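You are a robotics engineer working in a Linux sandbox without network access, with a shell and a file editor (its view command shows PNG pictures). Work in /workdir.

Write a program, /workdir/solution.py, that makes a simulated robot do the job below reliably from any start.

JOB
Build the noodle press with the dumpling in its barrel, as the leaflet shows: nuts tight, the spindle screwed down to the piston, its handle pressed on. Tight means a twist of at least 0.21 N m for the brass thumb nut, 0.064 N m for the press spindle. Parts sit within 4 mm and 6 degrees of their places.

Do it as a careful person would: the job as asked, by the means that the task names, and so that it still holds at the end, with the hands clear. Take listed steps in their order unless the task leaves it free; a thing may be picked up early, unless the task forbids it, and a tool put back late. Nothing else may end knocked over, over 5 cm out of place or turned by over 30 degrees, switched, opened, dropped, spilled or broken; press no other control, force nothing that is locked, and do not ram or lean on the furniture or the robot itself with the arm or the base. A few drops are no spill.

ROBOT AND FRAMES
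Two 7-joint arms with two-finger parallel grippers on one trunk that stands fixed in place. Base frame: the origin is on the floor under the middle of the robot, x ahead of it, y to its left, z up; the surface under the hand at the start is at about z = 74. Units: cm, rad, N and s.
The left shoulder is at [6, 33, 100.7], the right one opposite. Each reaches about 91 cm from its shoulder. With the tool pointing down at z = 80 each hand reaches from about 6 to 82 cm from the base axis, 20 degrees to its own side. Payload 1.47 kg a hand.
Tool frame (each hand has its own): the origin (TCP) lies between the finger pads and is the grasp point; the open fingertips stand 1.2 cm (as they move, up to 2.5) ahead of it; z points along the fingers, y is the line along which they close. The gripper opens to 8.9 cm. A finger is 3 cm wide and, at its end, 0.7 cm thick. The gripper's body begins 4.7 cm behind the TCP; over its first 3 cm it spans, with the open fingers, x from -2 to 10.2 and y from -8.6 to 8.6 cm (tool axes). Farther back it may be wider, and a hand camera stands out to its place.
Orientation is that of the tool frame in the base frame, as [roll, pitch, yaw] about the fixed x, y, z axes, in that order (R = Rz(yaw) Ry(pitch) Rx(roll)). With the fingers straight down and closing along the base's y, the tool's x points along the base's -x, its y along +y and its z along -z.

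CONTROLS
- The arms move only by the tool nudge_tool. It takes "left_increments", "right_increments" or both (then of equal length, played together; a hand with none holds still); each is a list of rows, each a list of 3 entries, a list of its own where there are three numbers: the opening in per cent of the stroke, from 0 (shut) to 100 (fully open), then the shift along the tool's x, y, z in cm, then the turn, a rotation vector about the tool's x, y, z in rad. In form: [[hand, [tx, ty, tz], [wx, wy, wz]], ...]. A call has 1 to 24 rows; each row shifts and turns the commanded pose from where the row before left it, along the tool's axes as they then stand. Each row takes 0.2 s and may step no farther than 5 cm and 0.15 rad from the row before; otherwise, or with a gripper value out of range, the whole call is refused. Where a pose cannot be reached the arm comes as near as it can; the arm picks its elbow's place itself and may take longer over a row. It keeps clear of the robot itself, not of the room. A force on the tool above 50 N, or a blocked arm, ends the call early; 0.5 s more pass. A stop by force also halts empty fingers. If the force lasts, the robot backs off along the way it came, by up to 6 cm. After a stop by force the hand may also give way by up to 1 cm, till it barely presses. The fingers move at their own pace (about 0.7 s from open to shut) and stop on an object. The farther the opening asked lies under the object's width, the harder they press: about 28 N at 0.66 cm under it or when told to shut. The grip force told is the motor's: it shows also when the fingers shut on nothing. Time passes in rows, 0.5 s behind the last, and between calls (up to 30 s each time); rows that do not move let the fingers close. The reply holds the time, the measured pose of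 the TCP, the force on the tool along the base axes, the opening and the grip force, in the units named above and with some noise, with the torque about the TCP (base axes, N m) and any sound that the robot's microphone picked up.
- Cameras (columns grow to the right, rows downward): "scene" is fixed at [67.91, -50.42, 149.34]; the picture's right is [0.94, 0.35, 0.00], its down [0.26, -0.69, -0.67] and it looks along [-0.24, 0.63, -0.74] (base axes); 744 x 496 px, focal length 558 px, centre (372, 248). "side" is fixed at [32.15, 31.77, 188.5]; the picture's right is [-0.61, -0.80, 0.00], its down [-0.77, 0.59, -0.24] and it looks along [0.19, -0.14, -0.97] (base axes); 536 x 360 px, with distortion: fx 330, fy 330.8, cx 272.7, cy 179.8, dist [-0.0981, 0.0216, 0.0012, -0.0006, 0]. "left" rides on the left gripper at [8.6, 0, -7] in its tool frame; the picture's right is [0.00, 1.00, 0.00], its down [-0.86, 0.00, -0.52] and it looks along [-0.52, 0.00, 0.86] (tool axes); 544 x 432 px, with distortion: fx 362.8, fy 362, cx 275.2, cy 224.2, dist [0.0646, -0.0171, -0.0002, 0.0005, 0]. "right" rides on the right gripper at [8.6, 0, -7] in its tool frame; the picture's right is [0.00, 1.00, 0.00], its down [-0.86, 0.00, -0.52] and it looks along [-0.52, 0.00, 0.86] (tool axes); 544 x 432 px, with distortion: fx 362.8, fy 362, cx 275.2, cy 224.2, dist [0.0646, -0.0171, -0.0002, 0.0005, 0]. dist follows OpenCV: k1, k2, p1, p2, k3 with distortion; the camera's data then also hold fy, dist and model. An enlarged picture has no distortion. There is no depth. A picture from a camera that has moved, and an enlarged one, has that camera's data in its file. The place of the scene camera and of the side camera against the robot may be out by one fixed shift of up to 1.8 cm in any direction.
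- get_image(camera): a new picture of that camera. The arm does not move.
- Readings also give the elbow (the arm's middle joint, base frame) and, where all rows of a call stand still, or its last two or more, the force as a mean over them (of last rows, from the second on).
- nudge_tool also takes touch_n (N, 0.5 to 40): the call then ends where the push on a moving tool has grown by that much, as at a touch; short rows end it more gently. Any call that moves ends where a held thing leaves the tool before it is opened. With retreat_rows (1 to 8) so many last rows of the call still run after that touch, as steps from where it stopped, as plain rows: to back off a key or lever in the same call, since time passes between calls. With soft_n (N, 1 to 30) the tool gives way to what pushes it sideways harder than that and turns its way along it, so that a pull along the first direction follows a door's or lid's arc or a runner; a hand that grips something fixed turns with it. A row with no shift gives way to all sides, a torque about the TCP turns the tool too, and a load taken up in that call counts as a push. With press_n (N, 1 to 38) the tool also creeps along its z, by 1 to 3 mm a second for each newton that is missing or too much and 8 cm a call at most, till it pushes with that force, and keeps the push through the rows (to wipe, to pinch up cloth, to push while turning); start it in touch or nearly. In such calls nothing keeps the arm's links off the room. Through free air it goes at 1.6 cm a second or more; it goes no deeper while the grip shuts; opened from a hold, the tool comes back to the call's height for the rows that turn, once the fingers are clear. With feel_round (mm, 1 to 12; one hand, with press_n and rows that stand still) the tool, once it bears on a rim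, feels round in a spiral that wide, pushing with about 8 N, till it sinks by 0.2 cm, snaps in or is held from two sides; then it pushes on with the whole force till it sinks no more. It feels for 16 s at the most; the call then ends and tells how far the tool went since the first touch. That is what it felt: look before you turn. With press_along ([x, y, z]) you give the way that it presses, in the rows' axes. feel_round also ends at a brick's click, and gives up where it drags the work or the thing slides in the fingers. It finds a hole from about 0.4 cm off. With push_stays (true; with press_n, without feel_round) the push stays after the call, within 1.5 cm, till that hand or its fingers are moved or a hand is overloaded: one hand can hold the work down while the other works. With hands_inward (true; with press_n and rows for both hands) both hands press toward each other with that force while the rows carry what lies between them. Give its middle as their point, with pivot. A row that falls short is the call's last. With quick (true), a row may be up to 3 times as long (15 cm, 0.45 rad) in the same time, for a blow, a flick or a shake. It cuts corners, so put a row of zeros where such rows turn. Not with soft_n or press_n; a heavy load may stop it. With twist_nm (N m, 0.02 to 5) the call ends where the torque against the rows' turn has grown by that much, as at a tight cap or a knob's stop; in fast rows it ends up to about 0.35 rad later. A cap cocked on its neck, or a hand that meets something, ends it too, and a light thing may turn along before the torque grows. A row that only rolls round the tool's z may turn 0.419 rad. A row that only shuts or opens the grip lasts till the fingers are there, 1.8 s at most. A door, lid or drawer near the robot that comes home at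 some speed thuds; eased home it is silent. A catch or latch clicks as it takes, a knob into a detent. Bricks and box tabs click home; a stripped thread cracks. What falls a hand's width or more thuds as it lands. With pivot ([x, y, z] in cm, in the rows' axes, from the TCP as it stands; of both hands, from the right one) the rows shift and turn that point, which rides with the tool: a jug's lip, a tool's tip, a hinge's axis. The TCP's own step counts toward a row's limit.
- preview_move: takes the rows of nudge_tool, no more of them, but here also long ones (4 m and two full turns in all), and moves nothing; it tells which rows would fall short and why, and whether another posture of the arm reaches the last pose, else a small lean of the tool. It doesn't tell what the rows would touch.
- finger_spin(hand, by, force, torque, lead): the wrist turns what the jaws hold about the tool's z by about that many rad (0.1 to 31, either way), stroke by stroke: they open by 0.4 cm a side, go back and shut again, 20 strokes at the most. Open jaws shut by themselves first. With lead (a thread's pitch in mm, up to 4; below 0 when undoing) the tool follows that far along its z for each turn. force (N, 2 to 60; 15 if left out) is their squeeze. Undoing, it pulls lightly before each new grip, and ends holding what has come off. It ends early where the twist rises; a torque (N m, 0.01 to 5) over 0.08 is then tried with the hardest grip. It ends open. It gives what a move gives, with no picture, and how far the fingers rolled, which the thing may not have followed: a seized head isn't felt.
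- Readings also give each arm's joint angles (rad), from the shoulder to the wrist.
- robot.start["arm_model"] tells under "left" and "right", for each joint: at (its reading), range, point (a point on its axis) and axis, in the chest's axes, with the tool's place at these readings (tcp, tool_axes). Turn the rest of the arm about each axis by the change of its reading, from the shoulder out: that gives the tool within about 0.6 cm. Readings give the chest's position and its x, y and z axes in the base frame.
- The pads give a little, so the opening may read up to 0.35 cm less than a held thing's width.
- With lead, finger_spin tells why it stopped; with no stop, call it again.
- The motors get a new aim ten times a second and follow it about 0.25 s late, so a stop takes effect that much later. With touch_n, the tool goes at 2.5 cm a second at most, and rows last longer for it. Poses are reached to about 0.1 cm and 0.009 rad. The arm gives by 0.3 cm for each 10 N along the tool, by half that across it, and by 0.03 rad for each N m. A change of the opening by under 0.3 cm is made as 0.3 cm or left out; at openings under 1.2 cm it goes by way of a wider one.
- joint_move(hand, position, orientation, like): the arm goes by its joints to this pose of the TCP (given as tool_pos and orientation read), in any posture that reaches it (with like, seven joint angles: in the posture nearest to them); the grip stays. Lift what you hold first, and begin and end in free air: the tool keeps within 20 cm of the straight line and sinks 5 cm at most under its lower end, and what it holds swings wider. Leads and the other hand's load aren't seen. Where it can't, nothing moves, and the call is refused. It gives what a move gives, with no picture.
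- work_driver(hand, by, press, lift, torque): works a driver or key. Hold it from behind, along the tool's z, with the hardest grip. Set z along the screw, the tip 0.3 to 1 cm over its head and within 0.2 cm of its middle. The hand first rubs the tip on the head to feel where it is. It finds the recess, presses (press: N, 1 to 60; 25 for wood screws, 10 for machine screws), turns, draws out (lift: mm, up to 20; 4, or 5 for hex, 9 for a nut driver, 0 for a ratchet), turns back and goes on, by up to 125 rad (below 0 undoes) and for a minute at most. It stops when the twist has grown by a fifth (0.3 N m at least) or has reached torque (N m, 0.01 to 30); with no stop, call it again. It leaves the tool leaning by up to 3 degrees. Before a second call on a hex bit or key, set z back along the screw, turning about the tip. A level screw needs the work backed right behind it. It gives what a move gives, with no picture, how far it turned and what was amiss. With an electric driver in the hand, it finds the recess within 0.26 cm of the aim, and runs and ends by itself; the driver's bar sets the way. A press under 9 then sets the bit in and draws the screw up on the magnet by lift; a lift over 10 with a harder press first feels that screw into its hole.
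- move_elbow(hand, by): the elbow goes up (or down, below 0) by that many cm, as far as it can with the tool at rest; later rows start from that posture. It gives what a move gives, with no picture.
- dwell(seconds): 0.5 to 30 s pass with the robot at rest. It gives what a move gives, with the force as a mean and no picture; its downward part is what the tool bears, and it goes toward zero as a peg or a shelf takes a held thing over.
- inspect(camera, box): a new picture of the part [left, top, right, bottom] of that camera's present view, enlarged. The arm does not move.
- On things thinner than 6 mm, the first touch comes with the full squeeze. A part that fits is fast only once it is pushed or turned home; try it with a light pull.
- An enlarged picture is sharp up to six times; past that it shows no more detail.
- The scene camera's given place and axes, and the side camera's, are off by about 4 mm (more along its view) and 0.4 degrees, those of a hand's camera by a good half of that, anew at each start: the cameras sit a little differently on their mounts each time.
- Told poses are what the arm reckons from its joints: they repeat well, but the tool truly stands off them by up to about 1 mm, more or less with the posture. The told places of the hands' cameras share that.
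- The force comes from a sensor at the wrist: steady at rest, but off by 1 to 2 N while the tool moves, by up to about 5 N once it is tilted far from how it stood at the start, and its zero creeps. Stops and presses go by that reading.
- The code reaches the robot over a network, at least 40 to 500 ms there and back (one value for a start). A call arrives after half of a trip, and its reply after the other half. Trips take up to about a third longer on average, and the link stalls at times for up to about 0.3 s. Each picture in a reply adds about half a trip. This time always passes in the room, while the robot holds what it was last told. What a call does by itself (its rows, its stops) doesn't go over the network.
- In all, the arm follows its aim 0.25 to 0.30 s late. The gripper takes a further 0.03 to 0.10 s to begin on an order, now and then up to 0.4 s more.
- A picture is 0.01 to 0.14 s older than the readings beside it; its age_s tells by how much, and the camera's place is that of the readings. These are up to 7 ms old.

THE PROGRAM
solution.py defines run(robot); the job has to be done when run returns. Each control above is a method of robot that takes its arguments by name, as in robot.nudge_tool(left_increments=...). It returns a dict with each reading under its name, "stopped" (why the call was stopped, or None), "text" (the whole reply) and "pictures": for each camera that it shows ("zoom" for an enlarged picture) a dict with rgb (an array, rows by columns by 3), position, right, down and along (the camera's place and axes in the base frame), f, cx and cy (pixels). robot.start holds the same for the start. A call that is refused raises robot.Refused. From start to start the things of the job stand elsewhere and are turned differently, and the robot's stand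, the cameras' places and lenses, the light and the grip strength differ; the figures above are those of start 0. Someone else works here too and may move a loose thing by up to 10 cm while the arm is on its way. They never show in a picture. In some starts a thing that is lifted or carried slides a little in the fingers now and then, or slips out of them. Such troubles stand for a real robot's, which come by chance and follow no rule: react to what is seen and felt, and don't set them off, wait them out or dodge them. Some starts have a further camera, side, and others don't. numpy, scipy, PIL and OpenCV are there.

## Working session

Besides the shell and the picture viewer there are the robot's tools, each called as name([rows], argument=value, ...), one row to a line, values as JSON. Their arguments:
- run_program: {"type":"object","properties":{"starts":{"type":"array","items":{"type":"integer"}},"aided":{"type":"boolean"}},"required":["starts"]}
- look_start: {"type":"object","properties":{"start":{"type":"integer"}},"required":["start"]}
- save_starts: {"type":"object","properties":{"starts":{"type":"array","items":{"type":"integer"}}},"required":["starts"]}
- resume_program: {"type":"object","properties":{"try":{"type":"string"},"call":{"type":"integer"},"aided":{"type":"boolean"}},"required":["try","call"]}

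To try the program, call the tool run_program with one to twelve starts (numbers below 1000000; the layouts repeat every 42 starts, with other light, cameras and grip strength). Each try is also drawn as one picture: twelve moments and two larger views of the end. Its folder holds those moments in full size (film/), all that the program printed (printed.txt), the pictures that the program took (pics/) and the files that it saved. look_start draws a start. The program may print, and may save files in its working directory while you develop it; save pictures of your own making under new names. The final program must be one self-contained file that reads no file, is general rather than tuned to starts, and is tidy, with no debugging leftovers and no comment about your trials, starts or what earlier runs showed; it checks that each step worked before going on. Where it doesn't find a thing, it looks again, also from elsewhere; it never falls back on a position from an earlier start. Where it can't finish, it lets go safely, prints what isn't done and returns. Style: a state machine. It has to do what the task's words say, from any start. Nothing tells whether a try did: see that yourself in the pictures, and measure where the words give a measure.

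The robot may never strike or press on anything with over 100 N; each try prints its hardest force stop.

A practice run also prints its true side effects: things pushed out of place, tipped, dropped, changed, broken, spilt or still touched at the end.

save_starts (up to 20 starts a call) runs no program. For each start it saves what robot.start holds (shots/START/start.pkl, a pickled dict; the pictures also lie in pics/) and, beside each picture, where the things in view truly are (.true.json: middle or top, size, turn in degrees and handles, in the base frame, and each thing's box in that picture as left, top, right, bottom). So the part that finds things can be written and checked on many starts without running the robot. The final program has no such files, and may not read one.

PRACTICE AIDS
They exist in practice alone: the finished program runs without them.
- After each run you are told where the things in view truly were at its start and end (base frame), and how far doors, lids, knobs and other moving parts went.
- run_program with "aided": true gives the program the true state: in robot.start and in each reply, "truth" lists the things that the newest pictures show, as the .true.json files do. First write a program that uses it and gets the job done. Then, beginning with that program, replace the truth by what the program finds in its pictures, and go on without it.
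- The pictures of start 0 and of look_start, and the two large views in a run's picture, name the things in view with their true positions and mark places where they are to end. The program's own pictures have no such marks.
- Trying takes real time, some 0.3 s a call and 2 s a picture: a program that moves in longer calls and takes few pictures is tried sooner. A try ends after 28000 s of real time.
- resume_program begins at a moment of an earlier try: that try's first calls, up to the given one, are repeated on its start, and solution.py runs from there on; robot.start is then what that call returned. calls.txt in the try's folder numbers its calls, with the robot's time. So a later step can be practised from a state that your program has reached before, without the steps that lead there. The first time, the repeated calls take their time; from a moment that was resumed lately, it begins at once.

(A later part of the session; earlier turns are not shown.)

run_program(starts=[120,121,122,123,132,134,136,137,138,140,141,142], aided=true)

```text
start 120: the program ran to its end; ended at 385 s after 190 calls; force stops 0; side effects: none; picture: runs/058_start120/film.png
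truly, at the start (base frame, cm): cast iron press foot middle [49.6, 15.2, 75.6], turned -90.0 degrees; catch dish middle [40.9, 36.2, 75.2], turned -87.0 degrees; three-cornered plate middle [41.2, 56.7, 74.8], turned -87.0 degrees; three-armed yoke middle [56.7, 57.5, 75.4], turned -87.0 degrees; press leg middle [62.2, -3.5, 84.4], turned -90.0 degrees; brass sleeve middle [52.7, -3.5, 79.1], turned -90.0 degrees; press leg middle [62.2, -11.0, 84.4], turned -90.0 degrees; brass sleeve middle [52.7, -11.0, 79.1], turned -90.0 degrees; press leg middle [62.2, -18.5, 84.4], turned -90.0 degrees; brass sleeve middle [52.7, -18.5, 79.1], turned -90.0 degrees; holed die cup middle [52.0, 35.7, 75.6], turned -87.0 degrees; press barrel middle [52.7, -28.0, 77.5], turned -90.0 degrees; rice dumpling middle [38.7, -28.0, 76.1], turned -90.0 degrees; press piston middle [44.2, -18.5, 77.0], turned -90.0 degrees; brass thumb nut middle [37.2, -3.5, 75.1], turned -90.0 degrees; brass thumb nut middle [37.2, -11.0, 75.1], turned -90.0 degrees
truly, at the end (base frame, cm): cast iron press foot middle [50.3, 15.7, 75.6], turned -98.0 degrees; catch dish middle [50.3, 15.7, 76.2], turned -97.0 degrees; three-cornered plate middle [41.2, 56.7, 74.8], turned -87.0 degrees; three-armed yoke middle [56.7, 57.5, 75.4], turned -87.0 degrees; press leg middle [59.2, 1.3, 75.8], turned 89.0 degrees; brass sleeve middle [52.7, -3.5, 79.1], turned -90.0 degrees; press leg middle [47.6, 22.4, 85.4], turned -158.0 degrees; brass sleeve middle [52.7, -11.0, 79.1], turned -90.0 degrees; press leg middle [45.9, 10.0, 85.4], turned -38.0 degrees; brass sleeve middle [52.7, -18.5, 79.1], turned -90.0 degrees; holed die cup middle [52.0, 35.7, 75.6], turned -87.0 degrees; press barrel middle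 [52.7, -28.0, 77.5], turned -90.0 degrees; rice dumpling middle [38.7, -28.0, 76.1], turned -90.0 degrees; press piston middle [44.2, -18.5, 77.0], turned -90.0 degrees; brass thumb nut middle [37.2, -3.5, 75.1], turned -90.0 degrees; brass thumb nut middle [37.2, -11.0, 75.1], turned -90.0 degrees
bad [385.2, [50.3, 15.7, 75.6, -98.0, 0], [50.3, 15.7, 76.2, -97.0, 0], [59.2, 1.3, 75.8, 89.0, 83], [47.6, 22.4, 85.4, -158.0, 0], [45.9, 10.0, 85.4, -38.0, 0], [0.4, 0.7, -0.4, -0.12, 0.06, 0.01, 5.52, None]]
cycles 12 clock 385.2
clock 385.2 calls 190 left to do 15

start 121: the program ran to its end; ended at 737 s after 296 calls; force stops 0; side effects: none; picture: runs/058_start121/film.png
truly, at the start (base frame, cm): cast iron press foot middle [56.2, 30.0, 75.6], turned -90.0 degrees; catch dish middle [45.7, 50.0, 75.2], turned -90.0 degrees; three-cornered plate middle [47.0, 70.5, 74.8], turned -90.0 degrees; three-armed yoke middle [62.5, 70.5, 75.4], turned -90.0 degrees; press leg middle [66.8, 11.9, 84.4], turned -90.0 degrees; brass sleeve middle [57.3, 11.8, 79.1], turned -90.0 degrees; press leg middle [66.9, 4.4, 84.4], turned -90.0 degrees; brass sleeve middle [57.4, 4.3, 79.1], turned -90.0 degrees; press leg middle [66.9, -3.1, 84.4], turned -90.0 degrees; brass sleeve middle [57.4, -3.2, 79.1], turned -90.0 degrees; holed die cup middle [56.7, 49.0, 75.6], turned -90.0 degrees; press barrel middle [57.5, -12.7, 77.5], turned -90.0 degrees; rice dumpling middle [43.5, -12.8, 76.1], turned -90.0 degrees; press piston middle [48.9, -3.2, 77.0], turned -90.0 degrees; brass thumb nut middle [41.8, 11.7, 75.1], turned -90.0 degrees; brass thumb nut middle [41.9, 4.2, 75.1], turned -90.0 degrees
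truly, at the end (base frame, cm): cast iron press foot middle [56.2, 30.0, 75.6], turned -90.0 degrees; catch dish middle [56.5, 30.8, 76.5], turned -68.0 degrees; three-cornered plate middle [47.0, 70.5, 74.8], turned -90.0 degrees; three-armed yoke middle [62.5, 70.5, 75.4], turned -90.0 degrees; press leg middle [63.4, 30.0, 85.4], turned -1.0 degrees; brass sleeve middle [57.3, 11.8, 79.1], turned -90.0 degrees; press leg middle [52.6, 36.2, 85.4], turned -61.0 degrees; brass sleeve middle [57.4, 4.3, 79.1], turned -90.0 degrees; press leg middle [54.7, 32.0, 77.9], turned -18.0 degrees; brass sleeve middle [57.4, -3.2, 79.1], turned -90.0 degrees; holed die cup middle [56.7, 49.0, 75.6], turned -90.0 degrees; press barrel middle [57.5, -12.7, 77.5], turned -90.0 degrees; rice dumpling middle [43.5, -12.8, 76.1], turned -90.0 degrees; press piston middle [48.9, -3.2, 77.0], turned -90.0 degrees; brass thumb nut middle [41.8, 11.7, 75.1], turned -90.0 degrees; brass thumb nut middle [41.9, 4.2, 75.1], turned -90.0 degrees
  (call 156, SEAT)
leg: it does not go in
  (call 223, SEAT)
leg: it does not go in
  long seat leg (call 292)
bad [737.4, [56.2, 30.0, 75.6, -90.0, 0], [56.5, 30.8, 76.5, -68.0, 2], [63.4, 30.0, 85.4, -1.0, 0], [52.6, 36.2, 85.4, -61.0, 0], [54.7, 32.0, 77.9, -18.0, 91], [0.2, -0.2, -0.2, 0.01, 0.01, 0.02, 5.53, None]]
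cycles 1 clock 737.4
clock 737.4 calls 296 left to do 15

start 122: the program ran to its end; ended at 459 s after 215 calls; force stops 2, the hardest at 50 N; side effects: none; picture: runs/058_start122/film.png
truly, at the start (base frame, cm): cast iron press foot middle [61.2, 25.0, 75.6], turned -90.0 degrees; catch dish middle [49.2, 46.6, 75.2], turned -90.0 degrees; three-cornered plate middle [50.5, 67.1, 74.8], turned -90.0 degrees; three-armed yoke middle [66.0, 67.2, 75.4], turned -90.0 degrees; press leg middle [71.3, 6.5, 84.4], turned -88.0 degrees; brass sleeve middle [61.8, 6.2, 79.1], turned -88.0 degrees; press leg middle [71.5, -1.0, 84.4], turned -88.0 degrees; brass sleeve middle [62.0, -1.3, 79.1], turned -88.0 degrees; press leg middle [71.7, -8.5, 84.4], turned -88.0 degrees; brass sleeve middle [62.2, -8.8, 79.1], turned -88.0 degrees; holed die cup middle [60.2, 45.7, 75.6], turned -90.0 degrees; press barrel middle [62.5, -18.3, 77.5], turned -88.0 degrees; rice dumpling middle [48.5, -18.7, 76.1], turned -88.0 degrees; press piston middle [53.8, -9.0, 77.0], turned -88.0 degrees; brass thumb nut middle [46.3, 5.8, 75.1], turned -88.0 degrees; brass thumb nut middle [46.5, -1.7, 75.1], turned -88.0 degrees
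truly, at the end (base frame, cm): cast iron press foot middle [61.2, 27.5, 75.6], turned -78.0 degrees; catch dish middle [61.2, 27.4, 76.2], turned -77.0 degrees; three-cornered plate middle [50.5, 67.1, 74.8], turned -90.0 degrees; three-armed yoke middle [66.0, 67.2, 75.4], turned -90.0 degrees; press leg middle [68.2, 29.1, 85.4], turned -78.0 degrees; brass sleeve middle [61.8, 6.2, 79.1], turned -88.0 degrees; press leg middle [48.7, 26.1, 76.1], turned 31.0 degrees; brass sleeve middle [62.0, -1.3, 79.1], turned -88.0 degrees; press leg middle [59.0, 20.7, 85.4], turned -18.0 degrees; brass sleeve middle [62.3, -8.8, 79.1], turned -88.0 degrees; holed die cup middle [60.2, 45.7, 75.6], turned -90.0 degrees; press barrel middle [62.5, -18.3, 77.5], turned -88.0 degrees; rice dumpling middle [48.5, -18.7, 76.1], turned -88.0 degrees; press piston middle [53.8, -9.0, 77.0], turned -88.0 degrees; brass thumb nut middle [46.3, 5.8, 75.1], turned -88.0 degrees; brass thumb nut middle [46.5, -1.7, 75.1], turned -88.0 degrees
bad [458.7, [61.2, 27.5, 75.6, -78.0, 0], [61.2, 27.4, 76.2, -77.0, 0], [68.2, 29.1, 85.4, -78.0, 0], [48.7, 26.1, 76.1, 31.0, 100], [59.0, 20.7, 85.4, -18.0, 0], [-0.9, 0.3, -0.7, -0.03, -0.16, -0.04, 5.51, None]]
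cycles 15 clock 458.7
clock 458.7 calls 215 left to do 15

start 123: the program ran to its end; ended at 486 s after 241 calls; force stops 0; side effects: none; picture: runs/058_start123/film.png
truly, at the start (base frame, cm): cast iron press foot middle [61.2, 15.0, 75.6], turned -90.0 degrees; catch dish middle [49.4, 35.9, 75.2], turned -93.0 degrees; three-cornered plate middle [51.8, 56.3, 74.8], turned -93.0 degrees; three-armed yoke middle [67.3, 55.4, 75.4], turned -93.0 degrees; press leg middle [72.2, -3.5, 84.4], turned -90.0 degrees; brass sleeve middle [62.7, -3.5, 79.1], turned -90.0 degrees; press leg middle [72.2, -11.0, 84.4], turned -90.0 degrees; brass sleeve middle [62.7, -11.0, 79.1], turned -90.0 degrees; press leg middle [72.2, -18.5, 84.4], turned -90.0 degrees; brass sleeve middle [62.7, -18.5, 79.1], turned -90.0 degrees; holed die cup middle [60.3, 34.3, 75.6], turned -93.0 degrees; press barrel middle [62.7, -28.0, 77.5], turned -90.0 degrees; rice dumpling middle [48.7, -28.0, 76.1], turned -90.0 degrees; press piston middle [54.2, -18.5, 77.0], turned -90.0 degrees; brass thumb nut middle [47.2, -3.5, 75.1], turned -90.0 degrees; brass thumb nut middle [47.2, -11.0, 75.1], turned -90.0 degrees
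truly, at the end (base frame, cm): cast iron press foot middle [61.1, 17.5, 75.6], turned -84.0 degrees; catch dish middle [55.7, 17.4, 76.6], turned -29.0 degrees; three-cornered plate middle [51.8, 56.3, 74.8], turned -93.0 degrees; three-armed yoke middle [67.3, 55.5, 75.4], turned -93.0 degrees; press leg middle [50.4, 13.7, 77.4], turned 112.0 degrees; brass sleeve middle [62.7, -3.5, 79.1], turned -90.0 degrees; press leg middle [56.9, 23.3, 85.4], turned 36.0 degrees; brass sleeve middle [62.7, -11.0, 79.1], turned -90.0 degrees; press leg middle [58.2, 10.9, 85.4], turned -24.0 degrees; brass sleeve middle [62.7, -18.5, 79.1], turned -90.0 degrees; holed die cup middle [60.3, 34.3, 75.6], turned -93.0 degrees; press barrel middle [62.7, -28.0, 77.5], turned -90.0 degrees; rice dumpling middle [48.7, -28.0, 76.1], turned -90.0 degrees; press piston middle [54.2, -18.5, 77.0], turned -90.0 degrees; brass thumb nut middle [47.2, -3.5, 75.1], turned -90.0 degrees; brass thumb nut middle [47.2, -11.0, 75.1], turned -90.0 degrees
bad [485.7, [61.1, 17.5, 75.6, -84.0, 0], [55.7, 17.4, 76.6, -29.0, 5], [50.4, 13.7, 77.4, 112.0, 88], [56.9, 23.3, 85.4, 36.0, 0], [58.2, 10.9, 85.4, -24.0, 0], [0.4, 0.4, 0.2, -0.07, 0.07, 0.01, 5.48, None]]
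cycles 19 clock 485.7
clock 485.7 calls 241 left to do 15

start 132: the program ran to its end; ended at 442 s after 203 calls; force stops 0; side effects: none; picture: runs/058_start132/film.png
truly, at the start (base frame, cm): cast iron press foot middle [53.8, 10.1, 75.6], turned -92.0 degrees; catch dish middle [46.0, 30.4, 75.2], turned -89.0 degrees; three-cornered plate middle [46.9, 51.0, 74.8], turned -89.0 degrees; three-armed yoke middle [62.4, 51.3, 75.4], turned -89.0 degrees; press leg middle [67.2, -8.5, 84.4], turned -90.0 degrees; brass sleeve middle [57.7, -8.5, 79.1], turned -90.0 degrees; press leg middle [67.2, -16.0, 84.4], turned -90.0 degrees; brass sleeve middle [57.7, -16.0, 79.1], turned -90.0 degrees; press leg middle [67.2, -23.5, 84.4], turned -90.0 degrees; brass sleeve middle [57.7, -23.5, 79.1], turned -90.0 degrees; holed die cup middle [57.0, 29.7, 75.6], turned -89.0 degrees; press barrel middle [57.7, -33.0, 77.5], turned -90.0 degrees; rice dumpling middle [43.7, -33.0, 76.1], turned -90.0 degrees; press piston middle [49.2, -23.5, 77.0], turned -90.0 degrees; brass thumb nut middle [42.2, -8.5, 75.1], turned -90.0 degrees; brass thumb nut middle [42.2, -16.0, 75.1], turned -90.0 degrees
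truly, at the end (base frame, cm): cast iron press foot middle [53.7, 11.0, 75.6], turned -91.0 degrees; catch dish middle [53.8, 10.9, 76.2], turned -89.0 degrees; three-cornered plate middle [46.9, 51.0, 74.8], turned -89.0 degrees; three-armed yoke middle [62.4, 51.3, 75.4], turned -89.0 degrees; press leg middle [48.6, 13.3, 77.6], turned -111.0 degrees; brass sleeve middle [57.7, -8.5, 79.1], turned -90.0 degrees; press leg middle [50.3, 17.3, 85.4], turned 28.0 degrees; brass sleeve middle [57.7, -16.0, 79.1], turned -90.0 degrees; press leg middle [50.0, 4.8, 85.4], turned -31.0 degrees; brass sleeve middle [57.7, -23.5, 79.1], turned -90.0 degrees; holed die cup middle [57.0, 29.7, 75.6], turned -89.0 degrees; press barrel middle [57.7, -33.0, 77.5], turned -90.0 degrees; rice dumpling middle [43.7, -33.0, 76.1], turned -90.0 degrees; press piston middle [49.2, -23.5, 77.0], turned -90.0 degrees; brass thumb nut middle [42.2, -8.5, 75.1], turned -90.0 degrees; brass thumb nut middle [42.2, -16.0, 75.1], turned -90.0 degrees
bad [441.7, [53.7, 11.0, 75.6, -91.0, 0], [53.8, 10.9, 76.2, -89.0, 0], [48.6, 13.3, 77.6, -111.0, 85], [50.3, 17.3, 85.4, 28.0, 0], [50.0, 4.8, 85.4, -31.0, 0], [0.4, 0.4, -0.1, -0.05, 0.08, 0.0, 5.52, None]]
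cycles 14 clock 441.7
clock 441.7 calls 203 left to do 15

start 134: the program ran to its end; ended at 458 s after 208 calls; force stops 0; side effects: none; picture: runs/058_start134/film.png
truly, at the start (base frame, cm): cast iron press foot middle [56.2, 15.0, 75.6], turned -90.0 degrees; catch dish middle [44.2, 37.3, 75.2], turned -89.0 degrees; three-cornered plate middle [45.2, 57.8, 74.8], turned -89.0 degrees; three-armed yoke middle [60.7, 58.0, 75.4], turned -89.0 degrees; press leg middle [67.2, -3.5, 84.4], turned -90.0 degrees; brass sleeve middle [57.7, -3.5, 79.1], turned -90.0 degrees; press leg middle [67.2, -11.0, 84.4], turned -90.0 degrees; brass sleeve middle [57.7, -11.0, 79.1], turned -90.0 degrees; press leg middle [67.2, -18.5, 84.4], turned -90.0 degrees; brass sleeve middle [57.7, -18.5, 79.1], turned -90.0 degrees; holed die cup middle [55.2, 36.5, 75.6], turned -89.0 degrees; press barrel middle [57.7, -28.0, 77.5], turned -90.0 degrees; rice dumpling middle [43.7, -28.0, 76.1], turned -90.0 degrees; press piston middle [49.2, -18.5, 77.0], turned -90.0 degrees; brass thumb nut middle [42.2, -3.5, 75.1], turned -90.0 degrees; brass thumb nut middle [42.2, -11.0, 75.1], turned -90.0 degrees
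truly, at the end (base frame, cm): cast iron press foot middle [57.8, 16.0, 75.6], turned -94.0 degrees; catch dish middle [58.0, 15.9, 76.2], turned -80.0 degrees; three-cornered plate middle [45.2, 57.8, 74.8], turned -89.0 degrees; three-armed yoke middle [60.7, 58.0, 75.4], turned -89.0 degrees; press leg middle [65.0, 15.4, 85.4], turned -94.0 degrees; brass sleeve middle [57.7, -3.5, 79.1], turned -90.0 degrees; press leg middle [55.8, 21.5, 86.5], turned 26.0 degrees; brass sleeve middle [57.7, -11.0, 79.1], turned -90.0 degrees; press leg middle [53.8, 10.0, 85.4], turned -34.0 degrees; brass sleeve middle [57.7, -18.5, 79.1], turned -90.0 degrees; holed die cup middle [55.2, 36.5, 75.6], turned -89.0 degrees; press barrel middle [57.7, -28.0, 77.5], turned -90.0 degrees; rice dumpling middle [43.7, -28.0, 76.1], turned -90.0 degrees; press piston middle [49.2, -18.5, 77.0], turned -90.0 degrees; brass thumb nut middle [42.2, -3.5, 75.1], turned -90.0 degrees; brass thumb nut middle [42.2, -11.0, 75.1], turned -90.0 degrees
  long seat leg (call 98)
bad [458.2, [57.8, 16.0, 75.6, -94.0, 0], [58.0, 15.9, 76.2, -80.0, 0], [65.0, 15.4, 85.4, -94.0, 0], [55.8, 21.5, 86.5, 26.0, 9], [53.8, 10.0, 85.4, -34.0, 0], [0.0, 0.9, 0.5, -0.11, -0.01, 0.0, 5.51, None]]
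cycles 13 clock 458.2
clock 458.2 calls 208 left to do 15

start 136: the program ran to its end; ended at 332 s after 176 calls; force stops 0; side effects: none; picture: runs/058_start136/film.png
truly, at the start (base frame, cm): cast iron press foot middle [50.3, 25.0, 75.6], turned -93.0 degrees; catch dish middle [41.3, 46.2, 75.2], turned -89.0 degrees; three-cornered plate middle [42.2, 66.7, 74.8], turned -89.0 degrees; three-armed yoke middle [57.7, 67.0, 75.4], turned -89.0 degrees; press leg middle [62.2, 6.5, 84.4], turned -90.0 degrees; brass sleeve middle [52.7, 6.5, 79.1], turned -90.0 degrees; press leg middle [62.2, -1.0, 84.4], turned -90.0 degrees; brass sleeve middle [52.7, -1.0, 79.1], turned -90.0 degrees; press leg middle [62.2, -8.5, 84.4], turned -90.0 degrees; brass sleeve middle [52.7, -8.5, 79.1], turned -90.0 degrees; holed die cup middle [52.3, 45.4, 75.6], turned -89.0 degrees; press barrel middle [52.7, -18.0, 77.5], turned -90.0 degrees; rice dumpling middle [38.7, -18.0, 76.1], turned -90.0 degrees; press piston middle [44.2, -8.5, 77.0], turned -90.0 degrees; brass thumb nut middle [37.2, 6.5, 75.1], turned -90.0 degrees; brass thumb nut middle [37.2, -1.0, 75.1], turned -90.0 degrees
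truly, at the end (base frame, cm): cast iron press foot middle [48.7, 27.7, 75.6], turned -80.0 degrees; catch dish middle [48.8, 27.6, 76.2], turned -72.0 degrees; three-cornered plate middle [42.2, 66.7, 74.8], turned -89.0 degrees; three-armed yoke middle [57.7, 67.0, 75.4], turned -89.0 degrees; press leg middle [51.3, 41.7, 75.2], turned 83.0 degrees; brass sleeve middle [52.7, 6.5, 79.1], turned -90.0 degrees; press leg middle [44.0, 33.2, 85.5], turned -50.0 degrees; brass sleeve middle [52.7, -1.0, 79.1], turned -90.0 degrees; press leg middle [46.2, 21.0, 85.4], turned -20.0 degrees; brass sleeve middle [52.7, -8.5, 79.1], turned -90.0 degrees; holed die cup middle [52.3, 45.5, 75.6], turned -89.0 degrees; press barrel middle [52.7, -18.0, 77.5], turned -90.0 degrees; rice dumpling middle [38.7, -18.0, 76.1], turned -90.0 degrees; press piston middle [44.2, -8.5, 77.0], turned -90.0 degrees; brass thumb nut middle [37.2, 6.5, 75.1], turned -90.0 degrees; brass thumb nut middle [37.2, -1.0, 75.1], turned -90.0 degrees
bad [332.4, [48.7, 27.7, 75.6, -80.0, 0], [48.8, 27.6, 76.2, -72.0, 0], [51.3, 41.7, 75.2, 83.0, 90], [44.0, 33.2, 85.5, -50.0, 0], [46.2, 21.0, 85.4, -20.0, 0], [0.0, -0.2, 0.2, 0.01, -0.01, 0.01, 5.51, None]]
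cycles 9 clock 332.4
clock 332.4 calls 176 left to do 15

start 137: the program ran to its end; ended at 335 s after 163 calls; force stops 0; side effects: none; picture: runs/058_start137/film.png
truly, at the start (base frame, cm): cast iron press foot middle [55.0, 10.1, 75.6], turned -88.0 degrees; catch dish middle [45.6, 30.6, 75.2], turned -90.0 degrees; three-cornered plate middle [47.0, 51.1, 74.8], turned -90.0 degrees; three-armed yoke middle [62.5, 51.0, 75.4], turned -90.0 degrees; press leg middle [67.2, -8.5, 84.4], turned -90.0 degrees; brass sleeve middle [57.7, -8.5, 79.1], turned -90.0 degrees; press leg middle [67.2, -16.0, 84.4], turned -90.0 degrees; brass sleeve middle [57.7, -16.0, 79.1], turned -90.0 degrees; press leg middle [67.2, -23.5, 84.4], turned -90.0 degrees; brass sleeve middle [57.7, -23.5, 79.1], turned -90.0 degrees; holed die cup middle [56.6, 29.5, 75.6], turned -90.0 degrees; press barrel middle [57.7, -33.0, 77.5], turned -90.0 degrees; rice dumpling middle [43.7, -33.0, 76.1], turned -90.0 degrees; press piston middle [49.2, -23.5, 77.0], turned -90.0 degrees; brass thumb nut middle [42.2, -8.5, 75.1], turned -90.0 degrees; brass thumb nut middle [42.2, -16.0, 75.1], turned -90.0 degrees
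truly, at the end (base frame, cm): cast iron press foot middle [55.8, 10.6, 75.6], turned -90.0 degrees; catch dish middle [56.0, 10.6, 76.2], turned -87.0 degrees; three-cornered plate middle [47.0, 51.1, 74.8], turned -90.0 degrees; three-armed yoke middle [62.5, 51.0, 75.4], turned -90.0 degrees; press leg middle [50.3, 12.0, 77.6], turned 58.0 degrees; brass sleeve middle [57.7, -8.5, 79.1], turned -90.0 degrees; press leg middle [52.2, 16.8, 85.4], turned 29.0 degrees; brass sleeve middle [57.7, -16.0, 79.1], turned -90.0 degrees; press leg middle [52.1, 4.4, 85.4], turned -30.0 degrees; brass sleeve middle [57.7, -23.5, 79.1], turned -90.0 degrees; holed die cup middle [56.6, 29.5, 75.6], turned -90.0 degrees; press barrel middle [57.7, -33.0, 77.5], turned -90.0 degrees; rice dumpling middle [43.7, -33.0, 76.1], turned -90.0 degrees; press piston middle [49.2, -23.5, 77.0], turned -90.0 degrees; brass thumb nut middle [42.2, -8.5, 75.1], turned -90.0 degrees; brass thumb nut middle [42.2, -16.0, 75.1], turned -90.0 degrees
bad [334.7, [55.8, 10.6, 75.6, -90.0, 0], [56.0, 10.6, 76.2, -87.0, 0], [50.3, 12.0, 77.6, 58.0, 83], [52.2, 16.8, 85.4, 29.0, 0], [52.1, 4.4, 85.4, -30.0, 0], [0.7, -0.2, 0.2, 0.03, 0.12, 0.02, 5.52, None]]
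cycles 8 clock 334.7
clock 334.7 calls 163 left to do 15

start 138: the program ran to its end; ended at 308 s after 147 calls; force stops 0; side effects: none; picture: runs/058_start138/film.png
truly, at the start (base frame, cm): cast iron press foot middle [51.2, 15.0, 75.6], turned -90.0 degrees; catch dish middle [40.2, 37.7, 75.2], turned -91.0 degrees; three-cornered plate middle [42.0, 58.1, 74.8], turned -91.0 degrees; three-armed yoke middle [57.5, 57.8, 75.4], turned -91.0 degrees; press leg middle [62.2, -3.5, 84.4], turned -90.0 degrees; brass sleeve middle [52.7, -3.5, 79.1], turned -90.0 degrees; press leg middle [62.2, -11.0, 84.4], turned -90.0 degrees; brass sleeve middle [52.7, -11.0, 79.1], turned -90.0 degrees; press leg middle [62.2, -18.5, 84.4], turned -90.0 degrees; brass sleeve middle [52.7, -18.5, 79.1], turned -90.0 degrees; holed die cup middle [51.2, 36.4, 75.6], turned -91.0 degrees; press barrel middle [52.7, -28.0, 77.5], turned -90.0 degrees; rice dumpling middle [38.7, -28.0, 76.1], turned -90.0 degrees; press piston middle [44.2, -18.5, 77.0], turned -90.0 degrees; brass thumb nut middle [37.2, -3.5, 75.1], turned -90.0 degrees; brass thumb nut middle [37.2, -11.0, 75.1], turned -90.0 degrees
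truly, at the end (base frame, cm): cast iron press foot middle [51.1, 15.8, 75.6], turned -91.0 degrees; catch dish middle [51.1, 15.6, 76.2], turned -91.0 degrees; three-cornered plate middle [42.0, 58.1, 74.8], turned -91.0 degrees; three-armed yoke middle [57.5, 57.8, 75.4], turned -91.0 degrees; press leg middle [58.3, 15.8, 85.4], turned -91.0 degrees; brass sleeve middle [52.7, -3.5, 79.1], turned -90.0 degrees; press leg middle [38.5, 16.9, 76.1], turned 41.0 degrees; brass sleeve middle [52.7, -11.0, 79.1], turned -90.0 degrees; press leg middle [47.5, 9.6, 85.4], turned -31.0 degrees; brass sleeve middle [52.7, -18.5, 79.1], turned -90.0 degrees; holed die cup middle [51.2, 36.4, 75.6], turned -91.0 degrees; press barrel middle [52.7, -28.0, 77.5], turned -90.0 degrees; rice dumpling middle [38.7, -28.0, 76.1], turned -90.0 degrees; press piston middle [44.2, -18.5, 77.0], turned -90.0 degrees; brass thumb nut middle [37.2, -3.5, 75.1], turned -90.0 degrees; brass thumb nut middle [37.2, -11.0, 75.1], turned -90.0 degrees
bad [307.5, [51.1, 15.8, 75.6, -91.0, 0], [51.1, 15.6, 76.2, -91.0, 0], [58.3, 15.8, 85.4, -91.0, 0], [38.5, 16.9, 76.1, 41.0, 100], [47.5, 9.6, 85.4, -31.0, 0], [0.2, 0.5, 0.0, -0.07, 0.02, 0.0, 5.52, None]]
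cycles 6 clock 307.5
clock 307.5 calls 147 left to do 15

start 140: the program ran to its end; ended at 521 s after 282 calls; force stops 3, the hardest at 50 N; side effects: none; picture: runs/058_start140/film.png
truly, at the start (base frame, cm): cast iron press foot middle [56.2, 15.0, 75.6], turned -90.0 degrees; catch dish middle [45.7, 35.0, 75.2], turned -90.0 degrees; three-cornered plate middle [47.0, 55.5, 74.8], turned -90.0 degrees; three-armed yoke middle [62.5, 55.5, 75.4], turned -90.0 degrees; press leg middle [67.2, -3.5, 84.4], turned -90.0 degrees; brass sleeve middle [57.7, -3.5, 79.1], turned -90.0 degrees; press leg middle [67.2, -11.0, 84.4], turned -90.0 degrees; brass sleeve middle [57.7, -11.0, 79.1], turned -90.0 degrees; press leg middle [67.2, -18.5, 84.4], turned -90.0 degrees; brass sleeve middle [57.7, -18.5, 79.1], turned -90.0 degrees; holed die cup middle [56.7, 34.0, 75.6], turned -90.0 degrees; press barrel middle [57.7, -28.0, 77.5], turned -90.0 degrees; rice dumpling middle [43.7, -28.0, 76.1], turned -90.0 degrees; press piston middle [49.2, -18.5, 77.0], turned -90.0 degrees; brass thumb nut middle [42.2, -3.5, 75.1], turned -90.0 degrees; brass thumb nut middle [42.2, -11.0, 75.1], turned -90.0 degrees
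truly, at the end (base frame, cm): cast iron press foot middle [56.9, 15.7, 75.6], turned -95.0 degrees; catch dish middle [56.8, 15.7, 76.2], turned -90.0 degrees; three-cornered plate middle [47.0, 55.5, 74.8], turned -90.0 degrees; three-armed yoke middle [62.5, 55.5, 75.4], turned -90.0 degrees; press leg middle [76.2, 12.3, 74.9], turned -2.0 degrees; brass sleeve middle [57.7, -3.5, 79.1], turned -90.0 degrees; press leg middle [53.8, 22.3, 85.4], turned 25.0 degrees; brass sleeve middle [57.7, -11.0, 79.1], turned -90.0 degrees; press leg middle [51.3, 5.4, 85.6], turned -33.0 degrees; brass sleeve middle [57.7, -18.5, 79.1], turned -90.0 degrees; holed die cup middle [56.7, 34.0, 75.6], turned -90.0 degrees; press barrel middle [57.7, -28.0, 77.5], turned -90.0 degrees; rice dumpling middle [43.7, -28.0, 76.1], turned -90.0 degrees; press piston middle [49.2, -18.5, 77.0], turned -90.0 degrees; brass thumb nut middle [42.2, -3.5, 75.1], turned -90.0 degrees; brass thumb nut middle [42.2, -11.0, 75.1], turned -90.0 degrees
bad [521.0, [56.9, 15.7, 75.6, -95.0, 0], [56.8, 15.7, 76.2, -90.0, 0], [76.2, 12.3, 74.9, -2.0, 90], [53.8, 22.3, 85.4, 25.0, 0], [51.3, 5.4, 85.6, -33.0, 29], [0.4, 0.5, 0.4, -0.1, 0.06, 0.0, 5.47, None]]
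cycles 25 clock 521.0
clock 521.0 calls 282 left to do 15

start 141: the program ran to its end; ended at 500 s after 208 calls; force stops 0; side effects: press leg1 is still touched; picture: runs/058_start141/film.png
truly, at the start (base frame, cm): cast iron press foot middle [61.2, 15.1, 75.6], turned -89.0 degrees; catch dish middle [50.6, 36.9, 75.2], turned -90.0 degrees; three-cornered plate middle [51.8, 57.4, 74.8], turned -90.0 degrees; three-armed yoke middle [67.3, 57.5, 75.4], turned -90.0 degrees; press leg middle [72.2, -3.5, 84.4], turned -90.0 degrees; brass sleeve middle [62.7, -3.5, 79.1], turned -90.0 degrees; press leg middle [72.2, -11.0, 84.4], turned -90.0 degrees; brass sleeve middle [62.7, -11.0, 79.1], turned -90.0 degrees; press leg middle [72.2, -18.5, 84.4], turned -90.0 degrees; brass sleeve middle [62.7, -18.5, 79.1], turned -90.0 degrees; holed die cup middle [61.6, 36.0, 75.6], turned -90.0 degrees; press barrel middle [62.7, -28.0, 77.5], turned -90.0 degrees; rice dumpling middle [48.7, -28.0, 76.1], turned -90.0 degrees; press piston middle [54.2, -18.5, 77.0], turned -90.0 degrees; brass thumb nut middle [47.2, -3.5, 75.1], turned -90.0 degrees; brass thumb nut middle [47.2, -11.0, 75.1], turned -90.0 degrees
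truly, at the end (base frame, cm): cast iron press foot middle [61.2, 15.1, 75.6], turned -89.0 degrees; catch dish middle [61.2, 15.3, 76.2], turned -72.0 degrees; three-cornered plate middle [51.8, 57.4, 74.8], turned -90.0 degrees; three-armed yoke middle [67.3, 57.5, 75.4], turned -90.0 degrees; press leg middle [68.4, 15.1, 85.4], turned -90.0 degrees; brass sleeve middle [62.7, -3.5, 79.1], turned -90.0 degrees; press leg middle [57.9, 21.8, 87.2], turned 65.0 degrees; brass sleeve middle [62.7, -11.0, 79.1], turned -90.0 degrees; press leg middle [72.2, -18.5, 84.4], turned -90.0 degrees; brass sleeve middle [62.7, -18.5, 79.1], turned -90.0 degrees; holed die cup middle [61.6, 36.0, 75.6], turned -90.0 degrees; press barrel middle [62.7, -28.0, 77.5], turned -90.0 degrees; rice dumpling middle [48.7, -28.0, 76.1], turned -90.0 degrees; press piston middle [54.2, -18.5, 77.0], turned -90.0 degrees; brass thumb nut middle [47.2, -3.5, 75.1], turned -90.0 degrees; brass thumb nut middle [47.2, -11.0, 75.1], turned -90.0 degrees
  (call 137, SEAT)
leg: it does not go in
  (call 140, RECOVER)
leg: the right hand fell short: None
  (call 208, SEAT)
clock 499.9 calls 208 left to do 16

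start 142: the program ran to its end; ended at 387 s after 176 calls; force stops 0; side effects: none; picture: runs/058_start142/film.png
truly, at the start (base frame, cm): cast iron press foot middle [59.1, 20.2, 75.6], turned -91.0 degrees; catch dish middle [50.7, 40.0, 75.2], turned -90.0 degrees; three-cornered plate middle [52.0, 60.5, 74.8], turned -90.0 degrees; three-armed yoke middle [67.5, 60.5, 75.4], turned -90.0 degrees; press leg middle [72.2, 1.5, 84.4], turned -90.0 degrees; brass sleeve middle [62.7, 1.5, 79.1], turned -90.0 degrees; press leg middle [72.2, -6.0, 84.4], turned -90.0 degrees; brass sleeve middle [62.7, -6.0, 79.1], turned -90.0 degrees; press leg middle [72.2, -13.5, 84.4], turned -90.0 degrees; brass sleeve middle [62.7, -13.5, 79.1], turned -90.0 degrees; holed die cup middle [61.7, 39.0, 75.6], turned -90.0 degrees; press barrel middle [62.7, -23.0, 77.5], turned -90.0 degrees; rice dumpling middle [48.7, -23.0, 76.1], turned -90.0 degrees; press piston middle [54.2, -13.5, 77.0], turned -90.0 degrees; brass thumb nut middle [47.2, 1.5, 75.1], turned -90.0 degrees; brass thumb nut middle [47.2, -6.0, 75.1], turned -90.0 degrees
truly, at the end (base frame, cm): cast iron press foot middle [60.2, 22.2, 75.6], turned -96.0 degrees; catch dish middle [60.1, 22.4, 76.2], turned -90.0 degrees; three-cornered plate middle [52.0, 60.6, 74.8], turned -90.0 degrees; three-armed yoke middle [67.5, 60.6, 75.4], turned -90.0 degrees; press leg middle [53.7, 23.8, 77.7], turned -74.0 degrees; brass sleeve middle [62.7, 1.5, 79.1], turned -90.0 degrees; press leg middle [44.3, 26.0, 74.9], turned 125.0 degrees; brass sleeve middle [62.7, -6.0, 79.1], turned -90.0 degrees; press leg middle [55.9, 16.4, 85.4], turned -37.0 degrees; brass sleeve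 middle [62.7, -13.5, 79.1], turned -90.0 degrees; holed die cup middle [61.7, 39.1, 75.6], turned -90.0 degrees; press barrel middle [62.7, -23.0, 77.5], turned -90.0 degrees; rice dumpling middle [48.7, -23.0, 76.1], turned -90.0 degrees; press piston middle [54.2, -13.5, 77.0], turned -90.0 degrees; brass thumb nut middle [47.2, 1.5, 75.1], turned -90.0 degrees; brass thumb nut middle [47.2, -6.0, 75.1], turned -90.0 degrees
  long seat leg (call 118)
bad [386.8, [60.2, 22.2, 75.6, -96.0, 0], [60.1, 22.4, 76.2, -90.0, 0], [53.7, 23.8, 77.7, -74.0, 82], [44.3, 26.0, 74.9, 125.0, 90], [55.9, 16.4, 85.5, -37.0, 0], [1.0, 0.8, 0.0, -0.12, 0.15, 0.0, 5.53, None]]
cycles 8 clock 386.8
clock 386.8 calls 176 left to do 15
```

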